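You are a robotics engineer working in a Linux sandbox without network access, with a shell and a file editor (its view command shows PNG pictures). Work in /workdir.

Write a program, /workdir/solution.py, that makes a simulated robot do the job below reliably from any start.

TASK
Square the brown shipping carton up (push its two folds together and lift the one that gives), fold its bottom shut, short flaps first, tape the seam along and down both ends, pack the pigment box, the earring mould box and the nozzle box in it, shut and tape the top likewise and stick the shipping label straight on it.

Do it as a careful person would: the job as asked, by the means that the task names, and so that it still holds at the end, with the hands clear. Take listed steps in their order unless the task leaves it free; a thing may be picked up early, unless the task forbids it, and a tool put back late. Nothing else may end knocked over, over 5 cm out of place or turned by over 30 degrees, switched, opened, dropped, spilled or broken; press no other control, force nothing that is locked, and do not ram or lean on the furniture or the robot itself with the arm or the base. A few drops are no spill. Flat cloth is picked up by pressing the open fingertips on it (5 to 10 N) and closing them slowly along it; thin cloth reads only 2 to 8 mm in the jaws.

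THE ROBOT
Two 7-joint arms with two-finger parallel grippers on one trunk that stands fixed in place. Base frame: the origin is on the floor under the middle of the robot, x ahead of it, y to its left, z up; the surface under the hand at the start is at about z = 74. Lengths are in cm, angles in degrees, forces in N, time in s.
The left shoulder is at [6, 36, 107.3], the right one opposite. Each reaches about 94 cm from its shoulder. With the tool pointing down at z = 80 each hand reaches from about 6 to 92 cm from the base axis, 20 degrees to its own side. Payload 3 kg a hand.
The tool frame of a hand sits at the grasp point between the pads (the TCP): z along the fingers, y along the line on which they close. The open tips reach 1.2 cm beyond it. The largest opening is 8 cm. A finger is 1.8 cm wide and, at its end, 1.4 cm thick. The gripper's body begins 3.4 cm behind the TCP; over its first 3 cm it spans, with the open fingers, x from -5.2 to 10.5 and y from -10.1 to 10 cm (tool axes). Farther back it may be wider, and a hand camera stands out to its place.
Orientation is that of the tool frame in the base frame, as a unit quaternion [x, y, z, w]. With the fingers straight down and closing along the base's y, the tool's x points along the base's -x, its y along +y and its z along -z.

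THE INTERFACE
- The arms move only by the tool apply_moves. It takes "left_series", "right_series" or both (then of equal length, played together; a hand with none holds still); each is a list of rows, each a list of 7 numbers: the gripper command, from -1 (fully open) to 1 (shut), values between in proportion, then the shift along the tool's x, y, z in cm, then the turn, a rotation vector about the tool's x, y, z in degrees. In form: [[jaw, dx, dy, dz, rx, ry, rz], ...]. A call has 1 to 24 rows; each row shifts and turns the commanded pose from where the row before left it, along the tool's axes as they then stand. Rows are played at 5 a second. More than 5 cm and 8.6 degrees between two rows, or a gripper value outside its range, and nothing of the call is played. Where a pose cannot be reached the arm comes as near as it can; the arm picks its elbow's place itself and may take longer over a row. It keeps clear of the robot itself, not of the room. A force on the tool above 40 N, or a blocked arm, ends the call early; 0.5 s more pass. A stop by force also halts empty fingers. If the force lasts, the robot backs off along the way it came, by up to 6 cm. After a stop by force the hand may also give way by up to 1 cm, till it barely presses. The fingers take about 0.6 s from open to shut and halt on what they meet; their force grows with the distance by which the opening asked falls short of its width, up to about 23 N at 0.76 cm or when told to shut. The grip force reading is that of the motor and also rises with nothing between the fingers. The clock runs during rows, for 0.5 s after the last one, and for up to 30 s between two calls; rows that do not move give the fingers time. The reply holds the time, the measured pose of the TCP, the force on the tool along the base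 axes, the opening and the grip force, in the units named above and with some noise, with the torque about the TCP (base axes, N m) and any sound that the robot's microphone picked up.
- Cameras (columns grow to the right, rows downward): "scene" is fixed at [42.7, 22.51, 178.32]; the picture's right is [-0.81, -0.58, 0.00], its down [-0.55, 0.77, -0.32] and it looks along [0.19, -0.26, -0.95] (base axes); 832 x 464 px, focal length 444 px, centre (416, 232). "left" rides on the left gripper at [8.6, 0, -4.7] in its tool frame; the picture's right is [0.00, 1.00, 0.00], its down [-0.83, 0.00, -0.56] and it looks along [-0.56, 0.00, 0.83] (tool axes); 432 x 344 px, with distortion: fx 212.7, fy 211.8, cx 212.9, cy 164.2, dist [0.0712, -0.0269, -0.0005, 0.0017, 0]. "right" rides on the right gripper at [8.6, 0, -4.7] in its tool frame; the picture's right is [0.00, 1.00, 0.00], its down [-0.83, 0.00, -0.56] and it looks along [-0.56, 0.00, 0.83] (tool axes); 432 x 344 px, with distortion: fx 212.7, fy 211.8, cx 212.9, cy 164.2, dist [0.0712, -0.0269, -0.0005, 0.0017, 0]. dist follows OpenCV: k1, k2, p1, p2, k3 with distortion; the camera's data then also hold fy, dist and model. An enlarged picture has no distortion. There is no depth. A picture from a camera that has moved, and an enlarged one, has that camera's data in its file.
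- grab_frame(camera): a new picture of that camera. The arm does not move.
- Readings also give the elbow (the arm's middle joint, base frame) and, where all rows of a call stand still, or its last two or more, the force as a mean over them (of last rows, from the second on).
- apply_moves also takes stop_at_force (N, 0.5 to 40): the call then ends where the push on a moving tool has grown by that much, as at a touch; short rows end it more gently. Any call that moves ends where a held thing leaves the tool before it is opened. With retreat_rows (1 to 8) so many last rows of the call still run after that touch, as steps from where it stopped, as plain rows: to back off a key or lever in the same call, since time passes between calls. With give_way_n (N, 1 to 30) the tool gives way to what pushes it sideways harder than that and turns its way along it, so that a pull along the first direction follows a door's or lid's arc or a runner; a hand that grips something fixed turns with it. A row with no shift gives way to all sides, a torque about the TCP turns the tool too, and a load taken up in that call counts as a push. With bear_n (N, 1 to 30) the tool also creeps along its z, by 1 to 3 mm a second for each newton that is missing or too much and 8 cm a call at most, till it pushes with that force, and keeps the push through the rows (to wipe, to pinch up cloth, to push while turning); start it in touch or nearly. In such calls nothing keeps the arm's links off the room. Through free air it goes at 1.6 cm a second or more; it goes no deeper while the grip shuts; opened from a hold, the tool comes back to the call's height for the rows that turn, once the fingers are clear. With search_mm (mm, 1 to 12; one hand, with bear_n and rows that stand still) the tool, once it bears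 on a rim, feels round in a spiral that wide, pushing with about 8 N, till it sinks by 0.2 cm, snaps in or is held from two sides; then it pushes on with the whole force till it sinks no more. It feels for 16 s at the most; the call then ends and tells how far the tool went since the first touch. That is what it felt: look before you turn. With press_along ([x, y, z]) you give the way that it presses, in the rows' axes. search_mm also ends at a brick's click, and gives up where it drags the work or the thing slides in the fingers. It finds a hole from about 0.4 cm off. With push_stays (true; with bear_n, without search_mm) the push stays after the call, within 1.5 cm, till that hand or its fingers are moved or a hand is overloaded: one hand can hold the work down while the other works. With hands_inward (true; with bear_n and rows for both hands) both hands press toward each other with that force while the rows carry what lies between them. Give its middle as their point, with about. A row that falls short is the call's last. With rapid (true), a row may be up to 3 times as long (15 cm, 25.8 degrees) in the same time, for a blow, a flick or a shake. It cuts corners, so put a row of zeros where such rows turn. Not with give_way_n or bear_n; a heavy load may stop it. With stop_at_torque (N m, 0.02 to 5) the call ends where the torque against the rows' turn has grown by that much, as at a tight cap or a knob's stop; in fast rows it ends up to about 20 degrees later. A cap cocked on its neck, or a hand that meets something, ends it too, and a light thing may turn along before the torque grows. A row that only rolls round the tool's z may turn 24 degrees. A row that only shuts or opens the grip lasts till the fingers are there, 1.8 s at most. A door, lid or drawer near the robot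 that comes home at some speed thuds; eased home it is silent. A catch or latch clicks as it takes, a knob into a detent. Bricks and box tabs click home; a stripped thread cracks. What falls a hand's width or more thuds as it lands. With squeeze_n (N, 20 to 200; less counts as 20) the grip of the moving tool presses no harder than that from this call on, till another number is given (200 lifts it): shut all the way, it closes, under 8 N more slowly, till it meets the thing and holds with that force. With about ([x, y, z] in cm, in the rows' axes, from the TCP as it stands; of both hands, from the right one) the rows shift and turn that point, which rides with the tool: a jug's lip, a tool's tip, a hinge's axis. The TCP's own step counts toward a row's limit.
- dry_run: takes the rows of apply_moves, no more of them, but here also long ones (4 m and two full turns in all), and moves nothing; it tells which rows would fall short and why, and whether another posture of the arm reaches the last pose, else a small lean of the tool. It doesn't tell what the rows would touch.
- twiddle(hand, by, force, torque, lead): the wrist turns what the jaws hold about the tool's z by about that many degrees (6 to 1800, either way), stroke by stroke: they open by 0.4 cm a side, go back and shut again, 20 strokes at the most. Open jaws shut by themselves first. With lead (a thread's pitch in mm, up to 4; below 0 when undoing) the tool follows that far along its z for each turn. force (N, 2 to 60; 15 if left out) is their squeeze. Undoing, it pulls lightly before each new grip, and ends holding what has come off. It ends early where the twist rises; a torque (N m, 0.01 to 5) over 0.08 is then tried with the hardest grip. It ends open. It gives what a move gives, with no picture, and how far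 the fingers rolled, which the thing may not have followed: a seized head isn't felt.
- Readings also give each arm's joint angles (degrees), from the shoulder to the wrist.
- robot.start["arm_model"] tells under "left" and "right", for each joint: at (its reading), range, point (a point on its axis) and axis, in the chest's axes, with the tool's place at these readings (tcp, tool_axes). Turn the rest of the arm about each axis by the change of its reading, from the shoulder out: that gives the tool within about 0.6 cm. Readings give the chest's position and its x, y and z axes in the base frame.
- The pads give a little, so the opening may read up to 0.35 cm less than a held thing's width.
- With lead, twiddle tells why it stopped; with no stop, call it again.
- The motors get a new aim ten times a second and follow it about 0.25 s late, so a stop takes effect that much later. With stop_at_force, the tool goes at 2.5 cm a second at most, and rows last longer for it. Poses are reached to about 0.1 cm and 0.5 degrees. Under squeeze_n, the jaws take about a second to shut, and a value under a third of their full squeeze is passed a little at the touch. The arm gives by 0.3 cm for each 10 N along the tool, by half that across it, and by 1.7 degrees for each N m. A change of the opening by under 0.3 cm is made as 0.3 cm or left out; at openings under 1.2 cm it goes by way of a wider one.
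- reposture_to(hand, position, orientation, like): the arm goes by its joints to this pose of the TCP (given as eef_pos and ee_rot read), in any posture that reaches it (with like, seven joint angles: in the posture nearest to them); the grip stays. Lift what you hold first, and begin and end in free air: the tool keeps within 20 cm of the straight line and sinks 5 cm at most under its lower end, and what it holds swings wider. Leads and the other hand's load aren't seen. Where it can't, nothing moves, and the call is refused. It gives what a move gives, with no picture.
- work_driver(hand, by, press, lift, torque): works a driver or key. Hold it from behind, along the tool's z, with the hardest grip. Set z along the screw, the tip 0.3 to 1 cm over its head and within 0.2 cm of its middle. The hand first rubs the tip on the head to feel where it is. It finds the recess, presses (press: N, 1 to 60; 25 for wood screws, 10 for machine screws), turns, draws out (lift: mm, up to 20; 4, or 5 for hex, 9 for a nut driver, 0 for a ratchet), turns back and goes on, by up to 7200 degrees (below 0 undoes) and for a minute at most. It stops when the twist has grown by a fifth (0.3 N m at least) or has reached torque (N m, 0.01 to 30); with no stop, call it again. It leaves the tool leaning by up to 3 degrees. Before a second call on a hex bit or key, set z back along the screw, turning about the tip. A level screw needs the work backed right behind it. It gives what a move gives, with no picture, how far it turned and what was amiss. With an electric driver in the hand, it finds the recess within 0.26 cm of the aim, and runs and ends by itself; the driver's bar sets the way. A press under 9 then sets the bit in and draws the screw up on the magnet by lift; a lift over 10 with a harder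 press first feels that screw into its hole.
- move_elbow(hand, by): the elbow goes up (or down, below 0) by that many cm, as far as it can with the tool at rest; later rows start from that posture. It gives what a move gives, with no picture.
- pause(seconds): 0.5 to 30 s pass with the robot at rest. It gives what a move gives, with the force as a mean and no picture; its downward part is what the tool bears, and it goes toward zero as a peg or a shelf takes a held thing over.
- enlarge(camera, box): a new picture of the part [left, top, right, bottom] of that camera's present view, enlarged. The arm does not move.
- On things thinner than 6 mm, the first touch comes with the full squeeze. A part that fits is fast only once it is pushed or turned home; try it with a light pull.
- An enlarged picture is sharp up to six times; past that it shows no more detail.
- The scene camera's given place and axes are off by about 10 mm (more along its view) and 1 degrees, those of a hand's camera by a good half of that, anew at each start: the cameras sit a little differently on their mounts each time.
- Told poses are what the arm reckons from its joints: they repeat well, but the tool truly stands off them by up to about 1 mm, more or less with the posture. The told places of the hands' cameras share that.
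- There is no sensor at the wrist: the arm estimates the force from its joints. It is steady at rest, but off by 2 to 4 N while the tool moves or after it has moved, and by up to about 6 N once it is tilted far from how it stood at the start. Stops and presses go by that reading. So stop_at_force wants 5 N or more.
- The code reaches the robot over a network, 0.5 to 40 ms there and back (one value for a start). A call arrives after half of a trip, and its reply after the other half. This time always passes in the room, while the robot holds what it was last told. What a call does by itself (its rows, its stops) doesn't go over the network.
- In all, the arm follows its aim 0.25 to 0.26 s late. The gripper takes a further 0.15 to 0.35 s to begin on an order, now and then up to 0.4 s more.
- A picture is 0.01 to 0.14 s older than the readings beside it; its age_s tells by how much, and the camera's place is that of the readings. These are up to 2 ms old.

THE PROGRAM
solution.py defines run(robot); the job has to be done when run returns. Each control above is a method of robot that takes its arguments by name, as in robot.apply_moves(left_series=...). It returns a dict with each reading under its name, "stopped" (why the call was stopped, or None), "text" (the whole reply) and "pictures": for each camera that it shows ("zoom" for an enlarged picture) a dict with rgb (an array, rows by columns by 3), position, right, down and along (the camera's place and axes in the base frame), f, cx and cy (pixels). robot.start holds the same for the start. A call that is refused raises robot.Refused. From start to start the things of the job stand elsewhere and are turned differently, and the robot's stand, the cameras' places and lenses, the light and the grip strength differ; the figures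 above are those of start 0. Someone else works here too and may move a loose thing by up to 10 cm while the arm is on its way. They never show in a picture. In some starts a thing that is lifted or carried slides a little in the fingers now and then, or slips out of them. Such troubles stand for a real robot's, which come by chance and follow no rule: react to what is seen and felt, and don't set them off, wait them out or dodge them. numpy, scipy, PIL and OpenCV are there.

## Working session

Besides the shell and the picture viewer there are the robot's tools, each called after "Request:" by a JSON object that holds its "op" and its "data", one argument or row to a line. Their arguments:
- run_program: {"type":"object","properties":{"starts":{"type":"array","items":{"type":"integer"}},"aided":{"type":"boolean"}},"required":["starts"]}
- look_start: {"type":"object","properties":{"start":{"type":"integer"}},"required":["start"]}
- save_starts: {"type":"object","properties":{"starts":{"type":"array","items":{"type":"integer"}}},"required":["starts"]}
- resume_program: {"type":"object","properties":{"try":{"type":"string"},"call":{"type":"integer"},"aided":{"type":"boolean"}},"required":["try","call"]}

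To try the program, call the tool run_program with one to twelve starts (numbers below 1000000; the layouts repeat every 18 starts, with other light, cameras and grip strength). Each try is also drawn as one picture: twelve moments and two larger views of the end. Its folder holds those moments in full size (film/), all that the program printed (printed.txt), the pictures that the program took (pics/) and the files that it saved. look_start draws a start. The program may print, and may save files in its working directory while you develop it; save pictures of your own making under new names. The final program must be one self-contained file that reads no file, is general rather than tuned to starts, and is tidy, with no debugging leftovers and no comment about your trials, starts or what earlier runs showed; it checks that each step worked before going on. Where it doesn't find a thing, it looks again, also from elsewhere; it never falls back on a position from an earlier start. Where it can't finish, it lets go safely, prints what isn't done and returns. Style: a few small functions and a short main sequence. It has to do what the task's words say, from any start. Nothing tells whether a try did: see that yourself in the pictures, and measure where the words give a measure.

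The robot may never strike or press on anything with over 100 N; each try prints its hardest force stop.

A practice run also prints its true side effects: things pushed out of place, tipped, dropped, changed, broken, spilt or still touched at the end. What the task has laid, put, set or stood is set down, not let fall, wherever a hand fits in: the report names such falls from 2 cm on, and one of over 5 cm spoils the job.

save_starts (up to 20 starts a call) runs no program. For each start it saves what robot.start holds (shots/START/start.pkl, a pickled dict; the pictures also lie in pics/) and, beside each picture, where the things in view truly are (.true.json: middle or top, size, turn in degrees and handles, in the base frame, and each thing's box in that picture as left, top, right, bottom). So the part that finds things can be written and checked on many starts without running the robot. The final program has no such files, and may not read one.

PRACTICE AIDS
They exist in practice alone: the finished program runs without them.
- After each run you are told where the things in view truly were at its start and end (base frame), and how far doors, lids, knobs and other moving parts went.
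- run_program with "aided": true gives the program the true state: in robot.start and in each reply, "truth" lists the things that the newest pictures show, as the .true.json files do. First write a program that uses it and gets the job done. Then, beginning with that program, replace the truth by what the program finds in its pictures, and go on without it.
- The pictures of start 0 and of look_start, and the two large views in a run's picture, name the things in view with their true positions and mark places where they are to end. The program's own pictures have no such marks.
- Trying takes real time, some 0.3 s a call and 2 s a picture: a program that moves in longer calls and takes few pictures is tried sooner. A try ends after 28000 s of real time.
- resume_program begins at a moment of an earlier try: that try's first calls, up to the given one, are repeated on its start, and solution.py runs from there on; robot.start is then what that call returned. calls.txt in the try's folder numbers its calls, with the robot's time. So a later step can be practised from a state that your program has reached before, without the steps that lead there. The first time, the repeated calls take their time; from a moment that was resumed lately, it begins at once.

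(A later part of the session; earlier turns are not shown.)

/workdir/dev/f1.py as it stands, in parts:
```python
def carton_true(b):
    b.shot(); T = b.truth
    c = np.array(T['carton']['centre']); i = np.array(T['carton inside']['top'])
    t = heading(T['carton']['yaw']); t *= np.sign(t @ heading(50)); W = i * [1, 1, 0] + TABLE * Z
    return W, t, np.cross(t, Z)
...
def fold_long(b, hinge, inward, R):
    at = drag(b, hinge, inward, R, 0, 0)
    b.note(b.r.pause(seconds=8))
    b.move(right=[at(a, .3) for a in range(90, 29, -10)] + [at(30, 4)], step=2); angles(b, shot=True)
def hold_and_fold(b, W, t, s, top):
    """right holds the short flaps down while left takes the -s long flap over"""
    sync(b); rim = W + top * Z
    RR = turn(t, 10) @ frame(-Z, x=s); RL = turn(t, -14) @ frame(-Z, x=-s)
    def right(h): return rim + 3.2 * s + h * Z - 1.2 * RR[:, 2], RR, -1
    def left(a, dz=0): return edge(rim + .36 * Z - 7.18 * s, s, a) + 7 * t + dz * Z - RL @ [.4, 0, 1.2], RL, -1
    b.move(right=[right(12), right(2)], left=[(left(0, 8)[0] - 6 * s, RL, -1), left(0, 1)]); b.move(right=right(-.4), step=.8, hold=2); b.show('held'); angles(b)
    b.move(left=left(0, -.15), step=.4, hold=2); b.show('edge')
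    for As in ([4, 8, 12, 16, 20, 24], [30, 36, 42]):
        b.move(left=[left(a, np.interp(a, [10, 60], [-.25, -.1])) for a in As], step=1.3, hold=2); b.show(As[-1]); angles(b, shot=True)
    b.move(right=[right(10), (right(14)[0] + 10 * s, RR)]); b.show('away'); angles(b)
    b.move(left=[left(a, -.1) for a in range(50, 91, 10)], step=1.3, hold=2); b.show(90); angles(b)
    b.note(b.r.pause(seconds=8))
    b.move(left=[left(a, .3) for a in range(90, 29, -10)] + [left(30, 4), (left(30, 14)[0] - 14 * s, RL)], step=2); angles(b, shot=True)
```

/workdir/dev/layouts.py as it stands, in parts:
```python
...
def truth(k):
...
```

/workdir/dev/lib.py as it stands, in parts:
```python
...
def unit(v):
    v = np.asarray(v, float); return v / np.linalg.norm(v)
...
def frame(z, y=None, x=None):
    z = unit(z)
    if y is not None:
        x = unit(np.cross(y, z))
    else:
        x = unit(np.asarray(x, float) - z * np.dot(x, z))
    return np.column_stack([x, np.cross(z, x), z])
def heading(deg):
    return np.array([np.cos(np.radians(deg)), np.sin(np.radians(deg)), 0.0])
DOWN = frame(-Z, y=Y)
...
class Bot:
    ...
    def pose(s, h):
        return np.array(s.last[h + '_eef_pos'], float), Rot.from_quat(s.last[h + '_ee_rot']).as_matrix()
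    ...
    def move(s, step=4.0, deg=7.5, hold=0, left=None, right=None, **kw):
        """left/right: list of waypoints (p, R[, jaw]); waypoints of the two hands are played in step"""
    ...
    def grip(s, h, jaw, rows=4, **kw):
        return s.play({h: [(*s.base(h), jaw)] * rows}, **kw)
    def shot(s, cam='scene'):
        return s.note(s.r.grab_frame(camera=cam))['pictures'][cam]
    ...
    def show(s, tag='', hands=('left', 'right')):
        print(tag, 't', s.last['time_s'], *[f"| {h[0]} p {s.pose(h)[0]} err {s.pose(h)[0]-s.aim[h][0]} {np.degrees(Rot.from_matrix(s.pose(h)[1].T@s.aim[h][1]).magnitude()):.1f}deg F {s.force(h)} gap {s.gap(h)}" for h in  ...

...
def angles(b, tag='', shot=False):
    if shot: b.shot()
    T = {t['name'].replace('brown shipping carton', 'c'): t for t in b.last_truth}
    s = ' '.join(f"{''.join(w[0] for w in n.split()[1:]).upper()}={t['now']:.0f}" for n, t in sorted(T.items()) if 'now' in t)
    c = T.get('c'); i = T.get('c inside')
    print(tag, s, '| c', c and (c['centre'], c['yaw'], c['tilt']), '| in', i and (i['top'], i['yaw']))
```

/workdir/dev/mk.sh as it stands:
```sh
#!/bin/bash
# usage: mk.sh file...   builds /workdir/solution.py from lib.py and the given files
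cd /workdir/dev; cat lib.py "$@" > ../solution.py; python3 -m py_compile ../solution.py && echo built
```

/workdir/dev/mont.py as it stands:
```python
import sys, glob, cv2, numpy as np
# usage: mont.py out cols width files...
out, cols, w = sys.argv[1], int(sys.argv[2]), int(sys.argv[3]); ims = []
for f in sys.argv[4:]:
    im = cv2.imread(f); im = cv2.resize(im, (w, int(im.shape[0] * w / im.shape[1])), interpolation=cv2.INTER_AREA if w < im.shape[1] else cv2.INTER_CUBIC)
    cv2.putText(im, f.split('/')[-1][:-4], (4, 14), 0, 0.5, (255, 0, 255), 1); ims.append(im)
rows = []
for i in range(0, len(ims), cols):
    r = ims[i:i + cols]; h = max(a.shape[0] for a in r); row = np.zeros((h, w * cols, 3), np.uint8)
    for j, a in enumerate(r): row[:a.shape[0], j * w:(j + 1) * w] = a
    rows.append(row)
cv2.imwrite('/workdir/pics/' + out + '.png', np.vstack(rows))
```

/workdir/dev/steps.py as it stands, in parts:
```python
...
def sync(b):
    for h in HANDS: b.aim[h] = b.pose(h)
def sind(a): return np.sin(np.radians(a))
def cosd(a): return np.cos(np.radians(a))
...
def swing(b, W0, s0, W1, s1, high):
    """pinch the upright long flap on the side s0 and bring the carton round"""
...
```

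Request:
{"op": "resume_program", "data": {
  "try": "034_start0",
  "call": 65,
  "aided": true
}}

```text
start 0: the program ran to its end; ended at 178 s after 22 calls; force stops 2, the hardest at 60 N; side effects: po carton back bottom is still touched; picture: runs/037_start0/film.png
truly, at the start (base frame, cm): brown shipping carton middle [59.3, -1.7, 74.2], turned -77.0 degrees; pigment box middle [82.2, -18.5, 75.7], turned 136.0 degrees; brown shipping carton inside top [55.0, -2.7, 81.3], turned -77.0 degrees; earring mould box middle [79.6, -34.5, 75.5], turned -104.0 degrees; nozzle box middle [77.2, 0.9, 75.4], turned -175.0 degrees; shipping label middle [67.2, 40.7, 81.5], turned -118.0 degrees; brown shipping carton back bottom flap middle [54.0, -17.3, 75.1], turned to 0.0 degrees (shut 90.0, open 0.0); brown shipping carton back wall middle [62.4, -15.4, 75.1], turned to 178.0 degrees (shut 90.0, open 0.0); brown shipping carton back top flap middle [70.8, -13.5, 75.1], turned to 0.0 degrees (shut 90.0, open 0.0); red tape gun middle [63.8, 21.2, 76.9], turned 4.0 degrees; brown shipping carton front bottom flap middle [50.9, -3.6, 74.2], turned to 0.0 degrees (shut 90.0, open 0.0); brown shipping carton left bottom flap middle [50.6, -0.6, 74.8], turned to 0.0 degrees (shut 90.0, open 0.0); brown shipping carton left wall middle [58.7, 1.2, 74.8], turned to 2.0 degrees (shut 90.0, open 0.0); brown shipping carton left top flap middle [66.7, 3.0, 74.8], turned to 0.0 degrees (shut 90.0, open 0.0); brown shipping carton front top flap middle [67.8, 0.2, 74.2], turned to 0.0 degrees (shut 90.0, open 0.0); label feeder middle [70.3, 39.0, 77.7], turned -118.0 degrees
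truly, at the end (base frame, cm): brown shipping carton middle [52.5, -3.2, 86.2], turned -127.0 degrees; pigment box middle [82.2, -18.5, 75.7], turned 136.0 degrees; brown shipping carton inside top [58.2, -7.5, 90.6], turned -127.0 degrees; nozzle box middle [77.2, 0.9, 75.4], turned -175.0 degrees; shipping label middle [67.2, 40.7, 81.5], turned -118.0 degrees; brown shipping carton back bottom flap middle [63.5, -11.6, 94.7], turned to 8.3 degrees (shut 90.0, open 0.0); brown shipping carton left bottom flap middle [62.2, -2.2, 91.4], turned to 81.0 degrees (shut 90.0, open 0.0); brown shipping carton right bottom flap middle [54.2, -12.8, 91.4], turned to 80.9 degrees (shut 90.0, open 0.0); brown shipping carton back wall middle [63.9, -11.9, 86.1], turned to 90.1 degrees (shut 90.0, open 0.0); brown shipping carton front bottom flap middle [52.6, -3.2, 94.8], turned to 1.4 degrees (shut 90.0, open 0.0); brown shipping carton left wall middle [64.4, 0.6, 86.2], turned to 89.9 degrees (shut 90.0, open 0.0); brown shipping carton back top flap middle [63.9, -11.9, 77.5], turned to 0.2 degrees (shut 90.0, open 0.0); brown shipping carton left top flap middle [64.4, 0.6, 77.9], turned to -0.0 degrees (shut 90.0, open 0.0); brown shipping carton front top flap middle [52.6, -3.3, 77.5], turned to 3.8 degrees (shut 90.0, open 0.0); red tape gun middle [64.1, 21.7, 76.9], turned 12.0 degrees
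truly, parts that move: brown shipping carton back bottom flap turns from 90 (shut) to 0 (open) degrees: 0 at the start, 0 to 21.6 on the way, 8.3 at the end; brown shipping carton back wall turns from 90 (shut) to 0 (open) degrees: 178 at the start, 90.1 to 178 on the way, 90.1 at the end; brown shipping carton back top flap turns from 90 (shut) to 0 (open) degrees: 0 at the start, -5.3 to 1 on the way, 0.2 at the end; brown shipping carton front bottom flap turns from 90 (shut) to 0 (open) degrees: 0 at the start, 0 to 1.5 on the way, 1.4 at the end; brown shipping carton left bottom flap turns from 90 (shut) to 0 (open) degrees: 0 at the start, 0 to 95.7 on the way, 81 at the end; brown shipping carton left wall turns from 90 (shut) to 0 (open) degrees: 2 at the start, 2 to 89.9 on the way, 89.9 at the end; brown shipping carton left top flap turns from 90 (shut) to 0 (open) degrees: 0 at the start, 0 to 0 on the way, -0 at the end; brown shipping carton front top flap turns from 90 (shut) to 0 (open) degrees: 0 at the start, 0 to 6.3 on the way, 3.8 at the end
ap 7.99 | r p [ 64.38 -12.08  91.93] err [ 0.06 -0.03  0.05] 0.2deg F [ 1.  -0.1  2.7] gap 7.99
 BBF=0 BTF=1 BW=92 FBF=1 FTF=1 LBF=96 LTF=-0 LW=88 RBF=95 RW=88 | c ([55.9, -5.7, 86.1], -127.0, 90) | in ([61.6, -10.0, 90.6], -127.0)
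  >> left hand out of reach, approached as far as the arm can: row 1 (row 1: the arm would meet the other arm; short by 0.7 cm and 0.0 degrees)
42 t 144.8 | l p [60.91 -0.64 99.5 ] err [-2.88  2.25  1.56] 0.2deg F [-0.3  1.5 -1.6] gap 7.99 | r p [ 64.38 -12.08  91.93] err [ 0.06 -0.03  0.05] 0.2deg F [ 1.  -0.1  2.8] gap 7.99
 BBF=0 BTF=1 BW=92 FBF=1 FTF=1 LBF=96 LTF=-0 LW=88 RBF=95 RW=88 | c ([55.9, -5.7, 86.1], -127.0, 90) | in ([61.6, -10.0, 90.6], -127.0)
away t 146.6 | l p [60.94 -0.66 99.49] err [-2.85  2.23  1.55] 0.2deg F [-0.4  0.8 -2.6] gap 7.99 | r p [ 72.32 -17.96 106.3 ] err [0.01 0.11 0.02] 0.2deg F [-0.3  0.7 -0.6] gap 7.99
 BBF=0 BTF=1 BW=92 FBF=1 FTF=1 LBF=81 LTF=-0 LW=88 RBF=81 RW=88 | c ([55.8, -5.7, 86.1], -127.0, 90) | in ([61.6, -10.0, 90.6], -127.0)
90 t 148.5 | l p [62.95 -2.15 94.5 ] err [-2.8   2.21  1.52] 0.2deg F [ 0.4 -0.7 -1.6] gap 7.99 | r p [ 72.38 -18.06 106.2 ] err [ 0.07  0.01 -0.08] 0.2deg F [-1.1 -0.4 -0.9] gap 7.99
 BBF=0 BTF=1 BW=92 FBF=1 FTF=1 LBF=81 LTF=-0 LW=88 RBF=81 RW=88 | c ([55.8, -5.7, 86.1], -127.0, 90) | in ([61.6, -10.0, 90.6], -127.0)
 BBF=0 BTF=1 BW=92 FBF=1 FTF=1 LBF=81 LTF=-0 LW=88 RBF=81 RW=88 | c ([55.8, -5.7, 86.1], -127.0, 90) | in ([61.6, -10.0, 90.6], -127.0)
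edge t 164.3 | r p [ 67.45 -14.4   99.56] err [-0.03  0.03  0.06] 0.3deg F [-0.1  1.9  0.4] gap 0.0
42 t 167.1 | r p [ 63.89 -11.63  99.05] err [ 0.19 -0.05  1.18] 0.5deg F [ 5.  -2.2 17.1] gap 0.0
 BBF=22 BTF=-5 BW=90 FBF=1 FTF=6 LBF=81 LTF=-0 LW=90 RBF=82 RW=90 | c ([54.2, -4.7, 86.1], -127.0, 90) | in ([59.9, -9.1, 90.6], -127.0)
  >> stopped in row 3 (right hand): the force on the tool passed its limit at 54 N (the readings are from after the stop); the commanded pose is now the measured one
90 t 168.2 | r p [ 63.13 -10.8   99.39] err [0. 0. 0.] 0.0deg F [ 0.5  0.3 11. ] gap 0.11
 BBF=12 BTF=-0 BW=90 FBF=1 FTF=3 LBF=81 LTF=-0 LW=90 RBF=81 RW=90 | c ([52.7, -3.5, 86.1], -128.0, 90) | in ([58.4, -7.9, 90.6], -128.0)
  >> stopped in row 3 (right hand): the force on the tool passed its limit at 60 N (the readings are from after the stop); the commanded pose is now the measured one
 BBF=8 BTF=0 BW=90 FBF=1 FTF=4 LBF=81 LTF=-0 LW=90 RBF=81 RW=90 | c ([52.5, -3.2, 86.2], -127.0, 90) | in ([58.2, -7.5, 90.6], -127.0)
```

```bash
cd /workdir; d=$(ls -d runs/* | tail -1); echo $d; cat $d/printed.txt | cut -c1-230 | head -10; tail -1 $d/calls.txt
```

```text
runs/037_start0
  >> taken
held t 140.7 | l p [ 59.99   0.01 100.86] err [-0.02  0.05  0.14] 0.2deg F [-0.5  1.4  0.7] gap 7.99 | r p [ 64.38 -12.08  91.95] err [ 0.06 -0.03  0.07] 0.2deg F [0.9 0.3 3.4] gap 7.99
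 BBF=0 BTF=1 BW=92 FBF=2 FTF=1 LBF=95 LTF=-0 LW=88 RBF=95 RW=88 | c ([55.9, -5.7, 86.1], -127.0, 90) | in ([61.6, -10.0, 90.6], -127.0)
edge t 143.0 | l p [60.11 -0.02 99.62] err [0.1  0.02 0.05] 0.2deg F [ 1.5 -0.6  0.3] gap 7.99 | r p [ 64.38 -12.08  91.93] err [ 0.06 -0.03  0.05] 0.2deg F [0.7 0.4 3.1] gap 7.99
  >> left hand out of reach, approached as far as the arm can: row 3 (row 3: the arm would meet the other arm; short by 0.4 cm and 0.0 degrees)
24 t 144.1 | l p [60.92 -0.64 99.49] err [-1.38  1.12  0.5 ] 0.2deg F [-0.1  1.3 -1.4] gap 7.99 | r p [ 64.38 -12.08  91.93] err [ 0.06 -0.03  0.05] 0.2deg F [ 1.  -0.1  2.7] gap 7.99
 BBF=0 BTF=1 BW=92 FBF=1 FTF=1 LBF=96 LTF=-0 LW=88 RBF=95 RW=88 | c ([55.9, -5.7, 86.1], -127.0, 90) | in ([61.6, -10.0, 90.6], -127.0)
  >> left hand out of reach, approached as far as the arm can: row 1 (row 1: the arm would meet the other arm; short by 0.7 cm and 0.0 degrees)
42 t 144.8 | l p [60.91 -0.64 99.5 ] err [-2.88  2.25  1.56] 0.2deg F [-0.3  1.5 -1.6] gap 7.99 | r p [ 64.38 -12.08  91.93] err [ 0.06 -0.03  0.05] 0.2deg F [ 1.  -0.1  2.8] gap 7.99
 BBF=0 BTF=1 BW=92 FBF=1 FTF=1 LBF=96 LTF=-0 LW=88 RBF=95 RW=88 | c ([55.9, -5.7, 86.1], -127.0, 90) | in ([61.6, -10.0, 90.6], -127.0)
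87 177.7 s grab_frame
```

```bash
cd /workdir; cat > dev/e12.py <<'EOF'
def run(robot):
    b = Bot(robot); T = b.truth
    W, t, s = carton_true(b)
    swing(b, W, s, W, heading(15 - 90), 24.4)
    W, t, s = carton_true(b)
    hold_and_fold(b, W, t, s, 17.1)
    W, t, s = carton_true(b); rim = W + 17.45 * Z; R = frame(-Z, x=s)
    if T['carton front bottom flap']['now'] > 30: fold_long(b, rim + 7.18 * s, -s, R)
EOF
cd dev; sed -i 's/s, a) + 7 \* t + dz \* Z - RL @ \[.4, 0, 1.2\]/s, a) + 4 * t + dz * Z - RL @ [-.2, 0, 1.2]/; s/left(0, -.15), step=.4/left(0, -.2), step=.4/' f1.py; ./mk.sh steps.py f1.py e12.py
```

```text
built
```

Request:
{"op": "resume_program", "data": {
  "try": "034_start0",
  "call": 65,
  "aided": true
}}

```text
start 0: the program ran to its end; ended at 190 s after 28 calls; force stops 0; side effects: none; picture: runs/038_start0/film.png
truly, at the start (base frame, cm): brown shipping carton middle [59.3, -1.7, 74.2], turned -77.0 degrees; pigment box middle [82.2, -18.5, 75.7], turned 136.0 degrees; brown shipping carton inside top [55.0, -2.7, 81.3], turned -77.0 degrees; earring mould box middle [79.6, -34.5, 75.5], turned -104.0 degrees; nozzle box middle [77.2, 0.9, 75.4], turned -175.0 degrees; shipping label middle [67.2, 40.7, 81.5], turned -118.0 degrees; brown shipping carton back bottom flap middle [54.0, -17.3, 75.1], turned to 0.0 degrees (shut 90.0, open 0.0); brown shipping carton back wall middle [62.4, -15.4, 75.1], turned to 178.0 degrees (shut 90.0, open 0.0); brown shipping carton back top flap middle [70.8, -13.5, 75.1], turned to 0.0 degrees (shut 90.0, open 0.0); red tape gun middle [63.8, 21.2, 76.9], turned 4.0 degrees; brown shipping carton front bottom flap middle [50.9, -3.6, 74.2], turned to 0.0 degrees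 (shut 90.0, open 0.0); brown shipping carton left bottom flap middle [50.6, -0.6, 74.8], turned to 0.0 degrees (shut 90.0, open 0.0); brown shipping carton left wall middle [58.7, 1.2, 74.8], turned to 2.0 degrees (shut 90.0, open 0.0); brown shipping carton left top flap middle [66.7, 3.0, 74.8], turned to 0.0 degrees (shut 90.0, open 0.0); brown shipping carton front top flap middle [67.8, 0.2, 74.2], turned to 0.0 degrees (shut 90.0, open 0.0); label feeder middle [70.3, 39.0, 77.7], turned -118.0 degrees
truly, at the end (base frame, cm): brown shipping carton middle [59.4, -2.9, 86.1], turned -165.0 degrees; pigment box middle [82.2, -18.5, 75.7], turned 136.0 degrees; nozzle box middle [77.2, 0.9, 75.4], turned -175.0 degrees; shipping label middle [67.2, 40.7, 81.5], turned -118.0 degrees; brown shipping carton back bottom flap middle [62.3, -14.2, 93.5], turned to 49.6 degrees (shut 90.0, open 0.0); brown shipping carton front bottom flap middle [60.1, -5.5, 93.5], turned to 49.1 degrees (shut 90.0, open 0.0); brown shipping carton left bottom flap middle [67.6, -8.1, 91.0], turned to 87.3 degrees (shut 90.0, open 0.0); brown shipping carton right bottom flap middle [54.8, -11.7, 91.0], turned to 87.3 degrees (shut 90.0, open 0.0); brown shipping carton back wall middle [63.0, -16.9, 86.1], turned to 90.9 degrees (shut 90.0, open 0.0); brown shipping carton left wall middle [71.0, -7.2, 86.1], turned to 89.1 degrees (shut 90.0, open 0.0); brown shipping carton right wall middle [51.4, -12.6, 86.1], turned to 89.1 degrees (shut 90.0, open 0.0); brown shipping carton back top flap middle [63.0, -16.8, 77.5], turned to 1.4 degrees (shut 90.0, open 0.0); brown shipping carton left top flap middle [71.0, -7.2, 77.9], turned to -0.0 degrees (shut 90.0, open 0.0); brown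 shipping carton front top flap middle [59.4, -3.0, 77.5], turned to 0.4 degrees (shut 90.0, open 0.0); red tape gun middle [64.1, 21.7, 76.9], turned 12.0 degrees
truly, parts that move: brown shipping carton back bottom flap turns from 90 (shut) to 0 (open) degrees: 0 at the start, 0 to 85.7 on the way, 49.6 at the end; brown shipping carton back wall turns from 90 (shut) to 0 (open) degrees: 178 at the start, 90.5 to 178 on the way, 90.9 at the end; brown shipping carton back top flap turns from 90 (shut) to 0 (open) degrees: 0 at the start, 0 to 4.6 on the way, 1.4 at the end; brown shipping carton front bottom flap turns from 90 (shut) to 0 (open) degrees: 0 at the start, 0 to 87.1 on the way, 49.1 at the end; brown shipping carton left bottom flap turns from 90 (shut) to 0 (open) degrees: 0 at the start, 0 to 95.2 on the way, 87.3 at the end; brown shipping carton left wall turns from 90 (shut) to 0 (open) degrees: 2 at the start, 2 to 89.5 on the way, 89.1 at the end; brown shipping carton left top flap turns from 90 (shut) to 0 (open) degrees: 0 at the start, 0 to 0 on the way, -0 at the end; brown shipping carton front top flap turns from 90 (shut) to 0 (open) degrees: 0 at the start, -0.1 to 4.8 on the way, 0.4 at the end
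1.6] gap 7.99 | r p [ 62.62 -13.22  91.96] err [0.04 0.07 0.08] 0.2deg F [0.3 1.3 2.9] gap 7.99
 BBF=0 BTF=1 BW=92 FBF=2 FTF=1 LBF=95 LTF=-0 LW=88 RBF=95 RW=88 | c ([59.8, -3.1, 86.1], -165.0, 90) | in ([61.7, -10.0, 90.6], -165.0)
edge t 151.3 | l p [63.58 -1.29 99.43] err [0.05 0.1  0.05] 0.3deg F [ 1.8  0.3 -0.9] gap 7.99 | r p [ 62.62 -13.22  91.99] err [0.04 0.07 0.11] 0.2deg F [-0.1  1.6  3.2] gap 7.99
24 t 153.4 | l p [64.38 -3.94 99.19] err [0.11 0.21 0.34] 0.3deg F [0.  2.6 4.8] gap 7.99 | r p [ 62.62 -13.25  92.  ] err [0.04 0.04 0.12] 0.1deg F [ 0.8 -1.   2.9] gap 7.99
 BBF=0 BTF=5 BW=92 FBF=16 FTF=-0 LBF=94 LTF=-0 LW=88 RBF=94 RW=88 | c ([60.0, -3.6, 86.1], -165.0, 90) | in ([61.9, -10.5, 90.6], -165.0)
42 t 155.0 | l p [64.89 -5.85 98.3 ] err [0.13 0.11 0.5 ] 0.4deg F [0.7 1.2 7.6] gap 7.99 | r p [ 62.59 -13.18  92.01] err [0.01 0.11 0.13] 0.2deg F [-0.1  1.6  3. ] gap 7.99
 BBF=0 BTF=4 BW=92 FBF=34 FTF=0 LBF=94 LTF=-0 LW=88 RBF=94 RW=88 | c ([60.0, -3.5, 86.1], -165.0, 90) | in ([61.9, -10.5, 90.6], -165.0)
away t 156.7 | l p [64.88 -5.85 98.21] err [0.12 0.11 0.41] 0.4deg F [1.4 2.4 6.3] gap 7.99 | r p [ 65.23 -22.97 106.38] err [ 0.06 -0.02  0.1 ] 0.3deg F [ 0.3  0.5 -1.3] gap 7.99
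 BBF=0 BTF=3 BW=92 FBF=35 FTF=1 LBF=88 LTF=-0 LW=88 RBF=82 RW=88 | c ([60.0, -3.4, 86.1], -165.0, 90) | in ([61.9, -10.4, 90.6], -165.0)
90 t 158.6 | l p [65.47 -8.32 93.08] err [0.08 0.   0.24] 0.4deg F [-1.  1.  3.] gap 7.97 | r p [ 65.19 -22.94 106.28] err [ 0.02  0.01 -0.  ] 0.2deg F [ 0.8  0.6 -0.6] gap 7.99
 BBF=0 BTF=1 BW=92 FBF=87 FTF=5 LBF=90 LTF=-0 LW=88 RBF=89 RW=88 | c ([59.8, -2.9, 86.1], -165.0, 90) | in ([61.7, -9.8, 90.6], -165.0)
 BBF=0 BTF=1 BW=92 FBF=50 FTF=1 LBF=88 LTF=-0 LW=88 RBF=85 RW=88 | c ([59.8, -3.0, 86.1], -165.0, 90) | in ([61.7, -9.9, 90.6], -165.0)
edge t 174.5 | r p [ 63.55 -16.96  99.55] err [-0.05  0.05  0.05] 0.3deg F [0.7 0.7 0.2] gap 0.0
42 t 177.2 | r p [ 62.44 -12.28  98.66] err [0.06 0.16 0.79] 0.4deg F [ 2.5  2.8 11.9] gap 0.0
 BBF=30 BTF=0 BW=91 FBF=49 FTF=1 LBF=88 LTF=-0 LW=89 RBF=86 RW=89 | c ([59.4, -1.9, 86.1], -165.0, 90) | in ([61.3, -8.8, 90.6], -165.0)
90 t 179.1 | r p [61.71 -9.89 93.19] err [-0.04  0.18  0.28] 0.3deg F [0.7 1.9 2.7] gap 0.0
 BBF=86 BTF=2 BW=90 FBF=49 FTF=0 LBF=89 LTF=-0 LW=90 RBF=89 RW=90 | c ([59.4, -3.1, 86.1], -165.0, 90) | in ([61.3, -10.0, 90.6], -165.0)
 BBF=50 BTF=1 BW=91 FBF=49 FTF=0 LBF=87 LTF=-0 LW=89 RBF=87 RW=89 | c ([59.4, -2.9, 86.1], -165.0, 90) | in ([61.3, -9.9, 90.6], -165.0)
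```

```bash
cd /workdir; d=$(ls -d runs/* | tail -1); echo $d; cat $d/printed.txt | cut -c1-230 | head -14; tail -1 $d/calls.txt
```

```text
runs/038_start0
  >> taken
pinched t 136.5 | r p [ 67.32 -14.28  96.76] err [-0.01  0.04 -0.04] 0.1deg F [ 0.7  0.2 -0.9] gap 0.34
 BBF=0 BTF=1 BW=92 FBF=2 FTF=1 LBF=81 LTF=-0 LW=88 RBF=81 RW=88 | c ([55.8, -5.6, 86.1], -127.0, 90) | in ([61.6, -10.0, 90.6], -127.0)
 BBF=0 BTF=1 BW=92 FBF=2 FTF=1 LBF=81 LTF=-0 LW=88 RBF=81 RW=88 | c ([59.8, -3.1, 86.1], -165.0, 90) | in ([61.7, -10.0, 90.6], -165.0)
 BBF=0 BTF=1 BW=92 FBF=2 FTF=1 LBF=81 LTF=-0 LW=88 RBF=81 RW=88 | c ([59.8, -3.1, 86.1], -165.0, 90) | in ([61.7, -10.0, 90.6], -165.0)
held t 149.0 | l p [ 63.6   -1.2  100.61] err [0.07 0.19 0.03] 0.3deg F [-0.4  0.1 -1.6] gap 7.99 | r p [ 62.62 -13.22  91.96] err [0.04 0.07 0.08] 0.2deg F [0.3 1.3 2.9] gap 7.99
 BBF=0 BTF=1 BW=92 FBF=2 FTF=1 LBF=95 LTF=-0 LW=88 RBF=95 RW=88 | c ([59.8, -3.1, 86.1], -165.0, 90) | in ([61.7, -10.0, 90.6], -165.0)
edge t 151.3 | l p [63.58 -1.29 99.43] err [0.05 0.1  0.05] 0.3deg F [ 1.8  0.3 -0.9] gap 7.99 | r p [ 62.62 -13.22  91.99] err [0.04 0.07 0.11] 0.2deg F [-0.1  1.6  3.2] gap 7.99
24 t 153.4 | l p [64.38 -3.94 99.19] err [0.11 0.21 0.34] 0.3deg F [0.  2.6 4.8] gap 7.99 | r p [ 62.62 -13.25  92.  ] err [0.04 0.04 0.12] 0.1deg F [ 0.8 -1.   2.9] gap 7.99
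 BBF=0 BTF=5 BW=92 FBF=16 FTF=-0 LBF=94 LTF=-0 LW=88 RBF=94 RW=88 | c ([60.0, -3.6, 86.1], -165.0, 90) | in ([61.9, -10.5, 90.6], -165.0)
42 t 155.0 | l p [64.89 -5.85 98.3 ] err [0.13 0.11 0.5 ] 0.4deg F [0.7 1.2 7.6] gap 7.99 | r p [ 62.59 -13.18  92.01] err [0.01 0.11 0.13] 0.2deg F [-0.1  1.6  3. ] gap 7.99
 BBF=0 BTF=4 BW=92 FBF=34 FTF=0 LBF=94 LTF=-0 LW=88 RBF=94 RW=88 | c ([60.0, -3.5, 86.1], -165.0, 90) | in ([61.9, -10.5, 90.6], -165.0)
away t 156.7 | l p [64.88 -5.85 98.21] err [0.12 0.11 0.41] 0.4deg F [1.4 2.4 6.3] gap 7.99 | r p [ 65.23 -22.97 106.38] err [ 0.06 -0.02  0.1 ] 0.3deg F [ 0.3  0.5 -1.3] gap 7.99
 BBF=0 BTF=3 BW=92 FBF=35 FTF=1 LBF=88 LTF=-0 LW=88 RBF=82 RW=88 | c ([60.0, -3.4, 86.1], -165.0, 90) | in ([61.9, -10.4, 90.6], -165.0)
93 190.0 s grab_frame
```

```bash
cd /workdir
cat > dev/g1.py <<'EOF'
def gun_frame(droop): return np.column_stack([[-cosd(droop), 0, sind(droop)], Y, [-sind(droop), 0, -cosd(droop)]])
ROLLER = np.array([14.15, -5.05, 0.0]); GRIP = np.array([-4.2, -1.85, 0])
def take_gun(b, g, a, droop=17):
    A = np.column_stack([a, np.cross(Z, a), Z]); R = A @ gun_frame(droop).T; p = g + A @ GRIP
    sync(b); b.move(left=[(p + 18 * Z, R, 0), (p + 3 * Z, R, 0)]); b.move(left=(p, R, 0), step=1, hold=1); b.grip('left', 1); b.show('gripped', ['left'])
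    b.move(left=(p + 26 * Z, R), step=3)
def gun_true(b):
    b.shot('left'); t = b.truth['red tape gun']; p, R = b.pose('left')
    cen = R.T @ (np.array(t['centre']) - p); d = cen - R.T @ (np.array(t['handles'][0]) - p)
    c = Y * np.sign(d[1]); a = unit(d - c * (d @ c)); G = np.column_stack([a, c, np.cross(a, c)])
    print('gun in tool', cen + G @ ROLLER, 'droop', np.degrees(np.arctan2(a[2], -a[0])).round(1), t)
    return cen + G @ ROLLER, G
def gun_pose(held, p, t, psi):
    roller, G = held
    a = -(cosd(psi) * Z + sind(psi) * t); n = np.cross(Z, t)
    R = np.column_stack([a, np.cross(n, a), n]) @ G.T
    return p - R @ roller, R
def tape_truth(b): print('   tape:', [t for t in b.last_truth if 'tape' in t['name'] and 'gun' not in t['name']])
EOF
cat > dev/e12.py <<'EOF'
def run(robot):
    b = Bot(robot); T = b.truth
    W, t, s = carton_true(b); top = W + 17.75 * Z
    b.move(left=([55, 25, 105], DOWN)); b.shot('left')
    g = T['red tape gun']; take_gun(b, np.array(g['centre']), heading(g['yaw'])); held = gun_true(b)
    R = frame(-Z, x=t); sync(b)
    b.move(right=[(top + 5 * t + 14 * Z, R, -.7), (top + 5 * t + 7 * Z, R, -.7)])
    for h in (3, 2, 1, 0.3, -.1, -.4):
        b.move(right=(top + 5 * t + (h + 1.2) * Z, R, -.7), step=.7, hold=2); b.show(h, ['right']); angles(b)
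    W, t, s = carton_true(b); top = W + 17.75 * Z
    b.move(left=[gun_pose(held, top - 15 * t + 10 * Z - 8 * s, t, 0), gun_pose(held, top - 15 * t - 6 * Z, t, 0)], hold=2); b.show('before', ['left']); held = gun_true(b); b.shot()
EOF
cd dev; ./mk.sh steps.py f1.py g1.py e12.py
```

```text
built
```

Request:
{"op": "resume_program", "data": {
  "try": "038_start0",
  "call": 93,
  "aided": true
}}

```text
start 0: the program crashed; ended at 193 s after 3 calls; force stops 0; side effects: none; picture: runs/039_start0/film.png
truly, at the start (base frame, cm): brown shipping carton middle [59.3, -1.7, 74.2], turned -77.0 degrees; pigment box middle [82.2, -18.5, 75.7], turned 136.0 degrees; brown shipping carton inside top [55.0, -2.7, 81.3], turned -77.0 degrees; earring mould box middle [79.6, -34.5, 75.5], turned -104.0 degrees; nozzle box middle [77.2, 0.9, 75.4], turned -175.0 degrees; shipping label middle [67.2, 40.7, 81.5], turned -118.0 degrees; brown shipping carton back bottom flap middle [54.0, -17.3, 75.1], turned to 0.0 degrees (shut 90.0, open 0.0); brown shipping carton back wall middle [62.4, -15.4, 75.1], turned to 178.0 degrees (shut 90.0, open 0.0); brown shipping carton back top flap middle [70.8, -13.5, 75.1], turned to 0.0 degrees (shut 90.0, open 0.0); red tape gun middle [63.8, 21.2, 76.9], turned 4.0 degrees; brown shipping carton front bottom flap middle [50.9, -3.6, 74.2], turned to 0.0 degrees (shut 90.0, open 0.0); brown shipping carton left bottom flap middle [50.6, -0.6, 74.8], turned to 0.0 degrees (shut 90.0, open 0.0); brown shipping carton left wall middle [58.7, 1.2, 74.8], turned to 2.0 degrees (shut 90.0, open 0.0); brown shipping carton left top flap middle [66.7, 3.0, 74.8], turned to 0.0 degrees (shut 90.0, open 0.0);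 brown shipping carton front top flap middle [67.8, 0.2, 74.2], turned to 0.0 degrees (shut 90.0, open 0.0); label feeder middle [70.3, 39.0, 77.7], turned -118.0 degrees
truly, at the end (base frame, cm): brown shipping carton middle [59.4, -2.9, 86.1], turned -165.0 degrees; pigment box middle [82.2, -18.5, 75.7], turned 136.0 degrees; nozzle box middle [77.2, 0.9, 75.4], turned -175.0 degrees; shipping label middle [67.2, 40.7, 81.5], turned -118.0 degrees; brown shipping carton back bottom flap middle [62.3, -14.2, 93.5], turned to 49.6 degrees (shut 90.0, open 0.0); brown shipping carton front bottom flap middle [60.1, -5.5, 93.5], turned to 49.1 degrees (shut 90.0, open 0.0); brown shipping carton left bottom flap middle [67.6, -8.1, 91.0], turned to 87.3 degrees (shut 90.0, open 0.0); brown shipping carton right bottom flap middle [54.8, -11.7, 91.0], turned to 87.3 degrees (shut 90.0, open 0.0); brown shipping carton back wall middle [63.0, -16.9, 86.1], turned to 90.9 degrees (shut 90.0, open 0.0); brown shipping carton left wall middle [71.0, -7.2, 86.1], turned to 89.1 degrees (shut 90.0, open 0.0); brown shipping carton right wall middle [51.4, -12.6, 86.1], turned to 89.1 degrees (shut 90.0, open 0.0); brown shipping carton back top flap middle [63.0, -16.8, 77.5], turned to 1.4 degrees (shut 90.0, open 0.0); brown shipping carton left top flap middle [71.0, -7.2, 77.9], turned to -0.0 degrees (shut 90.0, open 0.0); brown shipping carton right top flap middle [51.4, -12.6, 77.9], turned to 0.0 degrees (shut 90.0, open 0.0); brown shipping carton front top flap middle [59.4, -3.0, 77.5], turned to 0.4 degrees (shut 90.0, open 0.0); red tape gun middle [64.1, 21.7, 76.9], turned 12.0 degrees
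truly, parts that move: brown shipping carton back bottom flap turns from 90 (shut) to 0 (open) degrees: 0 at the start, 0 to 85.7 on the way, 49.6 at the end; brown shipping carton back wall turns from 90 (shut) to 0 (open) degrees: 178 at the start, 90.5 to 178 on the way, 90.9 at the end; brown shipping carton back top flap turns from 90 (shut) to 0 (open) degrees: 0 at the start, 0 to 4.6 on the way, 1.4 at the end; brown shipping carton front bottom flap turns from 90 (shut) to 0 (open) degrees: 0 at the start, 0 to 87.1 on the way, 49.1 at the end; brown shipping carton left bottom flap turns from 90 (shut) to 0 (open) degrees: 0 at the start, 0 to 95.2 on the way, 87.3 at the end; brown shipping carton left wall turns from 90 (shut) to 0 (open) degrees: 2 at the start, 2 to 89.5 on the way, 89.1 at the end; brown shipping carton left top flap turns from 90 (shut) to 0 (open) degrees: 0 at the start, 0 to 0 on the way, -0 at the end; brown shipping carton front top flap turns from 90 (shut) to 0 (open) degrees: 0 at the start, -0.1 to 4.8 on the way, 0.4 at the end
  >> taken
Traceback (most recent call last):
  File "solution.py", line 265, in run
    g = T['red tape gun']; take_gun(b, np.array(g['centre']), heading(g['yaw'])); held = gun_true(b)
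        ~^^^^^^^^^^^^^^^^
KeyError: 'red tape gun'
```

```bash
cd /workdir; d=$(ls -d runs/* | tail -1); echo $d; cat $d/printed.txt | cut -c1-330 | head -8; tail -1 $d/calls.txt; ls $d/pics | tail -4
```

```text
runs/039_start0
  >> taken
Traceback (most recent call last):
  File "solution.py", line 265, in run
    g = T['red tape gun']; take_gun(b, np.array(g['centre']), heading(g['yaw'])); held = gun_true(b)
96 192.8 s grab_frame
124_scene.json
124_scene.png
126_left.json
126_left.png
```

```bash
cd /workdir; python dev/mont.py m 2 500 runs/039_start0/pics/124_scene.png runs/039_start0/pics/126_left.png; cat runs/039_start0/pics/126_left.json | tr -d ' \n' | cut -c1-400
```

```text
{"position":[46.56,25.14,109.79],"right":[0.0051,1.0,-0.0043],"down":[0.8258,-0.0018,0.5639],"along":[0.5639,-0.0064,-0.8258],"f":212.7,"cx":212.9,"cy":164.2,"fy":211.8,"dist":[0.0712,-0.0269,-0.0005,0.0017,0],"model":"radial","age_s":0.051}
```

View /workdir/pics/m.png

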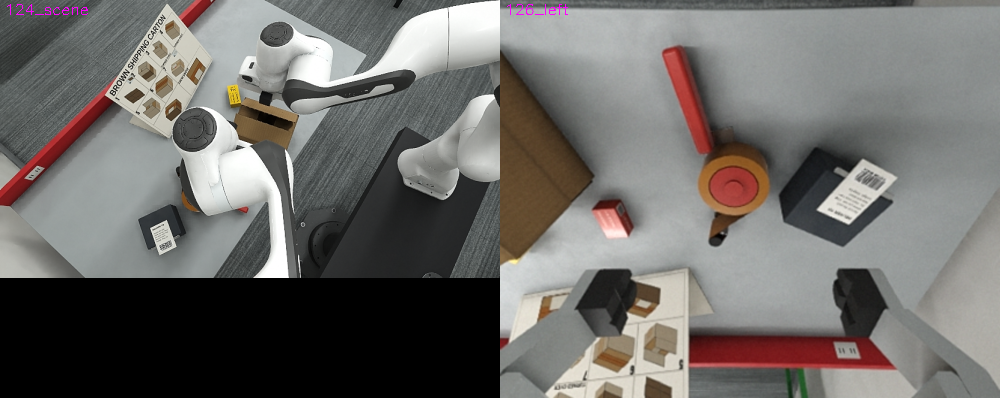

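```bash
cd /workdir; python - <<'EOF'
s=open('dev/e12.py').read()
s=s.replace("""    g = T['red tape gun']; take_gun(b, np.array(g['centre']), heading(g['yaw'])); held""","""    print([t['name'] for t in b.last_truth if 'carton' not in t['name']]); b.shot('left'); print([t['name'] for t in b.last_truth if 'carton' not in t['name']])
    take_gun(b, np.array([64.1, 21.7, 76.9]), heading(12)); held""")
open('dev/e12.py','w').write(s)
s=open('dev/g1.py').read()
s=s.replace("b.shot('left'); t = b.truth","b.shot('left'); b.shot(); t = b.truth")
open('dev/g1.py','w').write(s)
EOF
cd dev; ./mk.sh steps.py f1.py g1.py e12.py
```

```text
built
```

Request:
{"op": "resume_program", "data": {
  "try": "038_start0",
  "call": 93,
  "aided": true
}}

```text
start 0: the program crashed; ended at 190 s after 1 calls; force stops 0; side effects: none; picture: runs/040_start0/film.png
truly, at the start (base frame, cm): brown shipping carton middle [59.3, -1.7, 74.2], turned -77.0 degrees; pigment box middle [82.2, -18.5, 75.7], turned 136.0 degrees; brown shipping carton inside top [55.0, -2.7, 81.3], turned -77.0 degrees; earring mould box middle [79.6, -34.5, 75.5], turned -104.0 degrees; nozzle box middle [77.2, 0.9, 75.4], turned -175.0 degrees; shipping label middle [67.2, 40.7, 81.5], turned -118.0 degrees; brown shipping carton back bottom flap middle [54.0, -17.3, 75.1], turned to 0.0 degrees (shut 90.0, open 0.0); brown shipping carton back wall middle [62.4, -15.4, 75.1], turned to 178.0 degrees (shut 90.0, open 0.0); brown shipping carton back top flap middle [70.8, -13.5, 75.1], turned to 0.0 degrees (shut 90.0, open 0.0); red tape gun middle [63.8, 21.2, 76.9], turned 4.0 degrees; brown shipping carton front bottom flap middle [50.9, -3.6, 74.2], turned to 0.0 degrees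 (shut 90.0, open 0.0); brown shipping carton left bottom flap middle [50.6, -0.6, 74.8], turned to 0.0 degrees (shut 90.0, open 0.0); brown shipping carton left wall middle [58.7, 1.2, 74.8], turned to 2.0 degrees (shut 90.0, open 0.0); brown shipping carton left top flap middle [66.7, 3.0, 74.8], turned to 0.0 degrees (shut 90.0, open 0.0); brown shipping carton front top flap middle [67.8, 0.2, 74.2], turned to 0.0 degrees (shut 90.0, open 0.0); label feeder middle [70.3, 39.0, 77.7], turned -118.0 degrees
truly, at the end (base frame, cm): brown shipping carton middle [59.4, -2.9, 86.1], turned -165.0 degrees; pigment box middle [82.2, -18.5, 75.7], turned 136.0 degrees; earring mould box middle [79.6, -34.5, 75.5], turned -104.0 degrees; nozzle box middle [77.2, 0.9, 75.4], turned -175.0 degrees; shipping label middle [67.2, 40.7, 81.5], turned -118.0 degrees; brown shipping carton back bottom flap middle [62.3, -14.2, 93.5], turned to 49.6 degrees (shut 90.0, open 0.0); brown shipping carton front bottom flap middle [60.1, -5.5, 93.5], turned to 49.1 degrees (shut 90.0, open 0.0); brown shipping carton left bottom flap middle [67.6, -8.1, 91.0], turned to 87.3 degrees (shut 90.0, open 0.0); brown shipping carton right bottom flap middle [54.8, -11.7, 91.0], turned to 87.3 degrees (shut 90.0, open 0.0); brown shipping carton back wall middle [63.0, -16.9, 86.1], turned to 90.9 degrees (shut 90.0, open 0.0); brown shipping carton left wall middle [71.0, -7.2, 86.1], turned to 89.1 degrees (shut 90.0, open 0.0); brown shipping carton right wall middle [51.4, -12.6, 86.1], turned to 89.1 degrees (shut 90.0, open 0.0); brown shipping carton back top flap middle [63.0, -16.8, 77.5], turned to 1.4 degrees (shut 90.0, open 0.0); brown shipping carton left top flap middle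 [71.0, -7.2, 77.9], turned to -0.0 degrees (shut 90.0, open 0.0); brown shipping carton front top flap middle [59.4, -3.0, 77.5], turned to 0.4 degrees (shut 90.0, open 0.0); red tape gun middle [64.1, 21.7, 76.9], turned 12.0 degrees
truly, parts that move: brown shipping carton back bottom flap turns from 90 (shut) to 0 (open) degrees: 0 at the start, 0 to 49.6 on the way, 49.6 at the end; brown shipping carton back wall turns from 90 (shut) to 0 (open) degrees: 178 at the start, 90.9 to 178 on the way, 90.9 at the end; brown shipping carton back top flap turns from 90 (shut) to 0 (open) degrees: 0 at the start, 0 to 1.4 on the way, 1.4 at the end; brown shipping carton front bottom flap turns from 90 (shut) to 0 (open) degrees: 0 at the start, 0 to 49.1 on the way, 49.1 at the end; brown shipping carton left bottom flap turns from 90 (shut) to 0 (open) degrees: 0 at the start, 0 to 87.3 on the way, 87.3 at the end; brown shipping carton left wall turns from 90 (shut) to 0 (open) degrees: 2 at the start, 2 to 89.1 on the way, 89.1 at the end; brown shipping carton left top flap turns from 90 (shut) to 0 (open) degrees: 0 at the start, 0 to 0 on the way, -0 at the end; brown shipping carton front top flap turns from 90 (shut) to 0 (open) degrees: 0 at the start, 0 to 0.4 on the way, 0.4 at the end
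  >> taken
Traceback (most recent call last):
  File "solution.py", line 263, in run
    W, t, s = carton_true(b); top = W + 17.75 * Z
              ~~~~~~~~~~~^^^
  File "solution.py", line 204, in carton_true
    c = np.array(T['carton']['centre']); i = np.array(T['carton inside']['top'])
                                                      ~^^^^^^^^^^^^^^^^^
KeyError: 'carton inside'
```

```bash
cd /workdir; d=$(ls -d runs/* | tail -1); echo $d; cat $d/printed.txt | cut -c1-330 | head -8; tail -1 $d/calls.txt; ls $d/pics | tail -4
```

```text
runs/040_start0
  >> taken
Traceback (most recent call last):
  File "solution.py", line 263, in run
    W, t, s = carton_true(b); top = W + 17.75 * Z
94 190.0 s grab_frame
124_scene.json
124_scene.png
125_scene.json
125_scene.png
```

```bash
cd /workdir; python - <<'EOF'
s=open('dev/f1.py').read()
s=s.replace("i = np.array(T['carton inside']['top'])","i = c + 7.18 * np.cross(Z, heading(T['carton']['yaw']))")
open('dev/f1.py','w').write(s)
EOF
cd dev; ./mk.sh steps.py f1.py g1.py e12.py
```

```text
built
```

Request:
{"op": "resume_program", "data": {
  "try": "038_start0",
  "call": 93,
  "aided": true
}}

```text
start 0: the program ran to its end; ended at 216 s after 22 calls; force stops 0; side effects: po carton back bottom is still touched; po carton front bottom is still touched; picture: runs/041_start0/film.png
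truly, at the start (base frame, cm): brown shipping carton middle [59.3, -1.7, 74.2], turned -77.0 degrees; pigment box middle [82.2, -18.5, 75.7], turned 136.0 degrees; brown shipping carton inside top [55.0, -2.7, 81.3], turned -77.0 degrees; earring mould box middle [79.6, -34.5, 75.5], turned -104.0 degrees; nozzle box middle [77.2, 0.9, 75.4], turned -175.0 degrees; shipping label middle [67.2, 40.7, 81.5], turned -118.0 degrees; brown shipping carton back bottom flap middle [54.0, -17.3, 75.1], turned to 0.0 degrees (shut 90.0, open 0.0); brown shipping carton back wall middle [62.4, -15.4, 75.1], turned to 178.0 degrees (shut 90.0, open 0.0); brown shipping carton back top flap middle [70.8, -13.5, 75.1], turned to 0.0 degrees (shut 90.0, open 0.0); red tape gun middle [63.8, 21.2, 76.9], turned 4.0 degrees; brown shipping carton front bottom flap middle [50.9, -3.6, 74.2], turned to 0.0 degrees (shut 90.0, open 0.0); brown shipping carton left bottom flap middle [50.6, -0.6, 74.8], turned to 0.0 degrees (shut 90.0, open 0.0); brown shipping carton left wall middle [58.7, 1.2, 74.8], turned to 2.0 degrees (shut 90.0, open 0.0); brown shipping carton left top flap middle [66.7, 3.0, 74.8], turned to 0.0 degrees (shut 90.0, open 0.0); brown shipping carton front top flap middle [67.8, 0.2, 74.2], turned to 0.0 degrees (shut 90.0, open 0.0); label feeder middle [70.3, 39.0, 77.7], turned -118.0 degrees
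truly, at the end (base frame, cm): brown shipping carton middle [59.5, -3.3, 86.1], turned -165.0 degrees; pigment box middle [82.2, -18.5, 75.7], turned 136.0 degrees; brown shipping carton inside top [61.4, -10.2, 90.6], turned -165.0 degrees; nozzle box middle [77.2, 0.9, 75.4], turned -175.0 degrees; shipping label middle [67.2, 40.7, 81.5], turned -118.0 degrees; brown shipping carton left bottom flap middle [67.7, -8.5, 90.9], turned to 89.2 degrees (shut 90.0, open 0.0); brown shipping carton front bottom flap middle [60.5, -6.7, 91.8], turned to 81.1 degrees (shut 90.0, open 0.0); brown shipping carton back bottom flap middle [62.1, -13.8, 91.6], turned to 83.8 degrees (shut 90.0, open 0.0); brown shipping carton left wall middle [71.1, -7.6, 86.1], turned to 88.8 degrees (shut 90.0, open 0.0); brown shipping carton back wall middle [63.1, -17.3, 86.1], turned to 91.2 degrees (shut 90.0, open 0.0); brown shipping carton right bottom flap middle [54.9, -12.1, 90.9], turned to 89.4 degrees (shut 90.0, open 0.0); brown shipping carton left top flap middle [71.1, -7.6, 77.9], turned to -0.0 degrees (shut 90.0, open 0.0); brown shipping carton right wall middle [51.5, -13.0, 86.1], turned to 88.8 degrees (shut 90.0, open 0.0); brown shipping carton front top flap middle [59.5, -3.3, 77.5], turned to 0.4 degrees (shut 90.0, open 0.0); brown shipping carton right top flap middle [51.5, -13.0, 77.9], turned to 0.0 degrees (shut 90.0, open 0.0); red tape gun middle [74.6, 16.1, 92.4], turned 29.0 degrees
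truly, parts that move: brown shipping carton back bottom flap turns from 90 (shut) to 0 (open) degrees: 0 at the start, 0 to 83.8 on the way, 83.8 at the end; brown shipping carton back wall turns from 90 (shut) to 0 (open) degrees: 178 at the start, 90.8 to 178 on the way, 91.2 at the end; brown shipping carton back top flap turns from 90 (shut) to 0 (open) degrees: 0 at the start, 0 to 3.7 on the way, 3.7 at the end; brown shipping carton front bottom flap turns from 90 (shut) to 0 (open) degrees: 0 at the start, 0 to 81.1 on the way, 81.1 at the end; brown shipping carton left bottom flap turns from 90 (shut) to 0 (open) degrees: 0 at the start, 0 to 89.2 on the way, 89.2 at the end; brown shipping carton left wall turns from 90 (shut) to 0 (open) degrees: 2 at the start, 2 to 89.2 on the way, 88.8 at the end; brown shipping carton left top flap turns from 90 (shut) to 0 (open) degrees: 0 at the start, 0 to 0 on the way, -0 at the end; brown shipping carton front top flap turns from 90 (shut) to 0 (open) degrees: 0 at the start, 0 to 0.6 on the way, 0.4 at the end
  >> taken
['pigment box', 'nozzle box', 'shipping label', 'red tape gun', 'label feeder']
['pigment box', 'nozzle box', 'shipping label', 'red tape gun', 'label feeder']
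gripped t 197.9 | l p [60.31 19.11 76.82] err [-0.07  0.09 -0.08] 0.3deg F [-1.5  0.5 -0.9] gap 2.2
gun in tool [-17.4   -3.37   5.88] droop 18.7 {'name': 'red tape gun', 'centre': [64.2, 21.6, 102.7], 'size': [30.7, 12.5, 5.8], 'yaw': 12.0, 'tilt': 2, 'foot_top_z': [99.4, 106.1], 'handles': [[55.4, 17.9, 103.0]]}
3 t 206.1 | r p [66.13 -8.54 95.93] err [ 0.04  0.   -0.02] 0.2deg F [-0.6  0.6  0.3] gap 6.82
 BBF=50 BTF=1 BW=91 FBF=49 FTF=0 LBF=87 LW=89 RBF=87 RW=89 | c ([59.4, -2.9, 86.1], -165.0, 90) | in None
2 t 207.4 | r p [66.16 -8.5  95.19] err [0.07 0.04 0.24] 0.4deg F [0.1 1.  3.7] gap 6.84
 BBF=57 BTF=1 BW=91 FBF=56 FTF=0 LBF=88 LW=89 RBF=88 RW=89 | c ([59.4, -2.9, 86.1], -165.0, 90) | in None
1 t 208.7 | r p [66.15 -8.47 94.34] err [0.06 0.07 0.39] 0.4deg F [0.4 1.4 5.1] gap 6.82
 BBF=67 BTF=1 BW=91 FBF=65 FTF=1 LBF=88 LW=89 RBF=88 RW=89 | c ([59.4, -2.9, 86.1], -165.0, 90) | in None
0.3 t 209.8 | r p [66.15 -8.43 93.73] err [0.06 0.11 0.48] 0.4deg F [0.8 0.3 8.5] gap 6.79
 BBF=74 BTF=1 BW=91 FBF=73 FTF=1 LBF=89 LW=89 RBF=89 RW=89 | c ([59.4, -2.9, 86.1], -165.0, 90) | in None
-0.1 t 210.9 | r p [66.17 -8.43 93.41] err [0.08 0.11 0.56] 0.4deg F [-0.8  1.2  9.5] gap 6.77
 BBF=79 BTF=1 BW=91 FBF=78 FTF=1 LBF=89 LW=89 RBF=89 RW=89 | c ([59.4, -2.9, 86.1], -165.0, 90) | in None
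-0.4 t 212.0 | r p [66.13 -8.39 93.19] err [0.04 0.15 0.64] 0.4deg F [-0.9  0.6 11. ] gap 6.73
 BBF=82 BTF=1 BW=91 FBF=81 FTF=1 LBF=89 LW=89 RBF=89 RW=89 | c ([59.4, -2.9, 86.1], -165.0, 90) | in None
  >> the right wrist leant on something, up to 28 N / heard: thud / stopped in row 19 (right hand): the arm was blocked (hand on something outside); the commanded pose is now the measured one
before t 216.4 | l p [ 51.35   7.33 111.77] err [0. 0. 0.] 0.0deg F [ 1.6  0.3 -2.7] gap 0.0
gun in tool [32.86 10.2  26.92] droop 149.8 {'name': 'red tape gun', 'centre': [72.2, 13.2, 92.4], 'size': [30.7, 12.5, 5.8], 'yaw': 37.0, 'tilt': 79, 'foot_top_z': [76.0, 108.9], 'handles': [[67.1, 8.7, 99.0]]}
```

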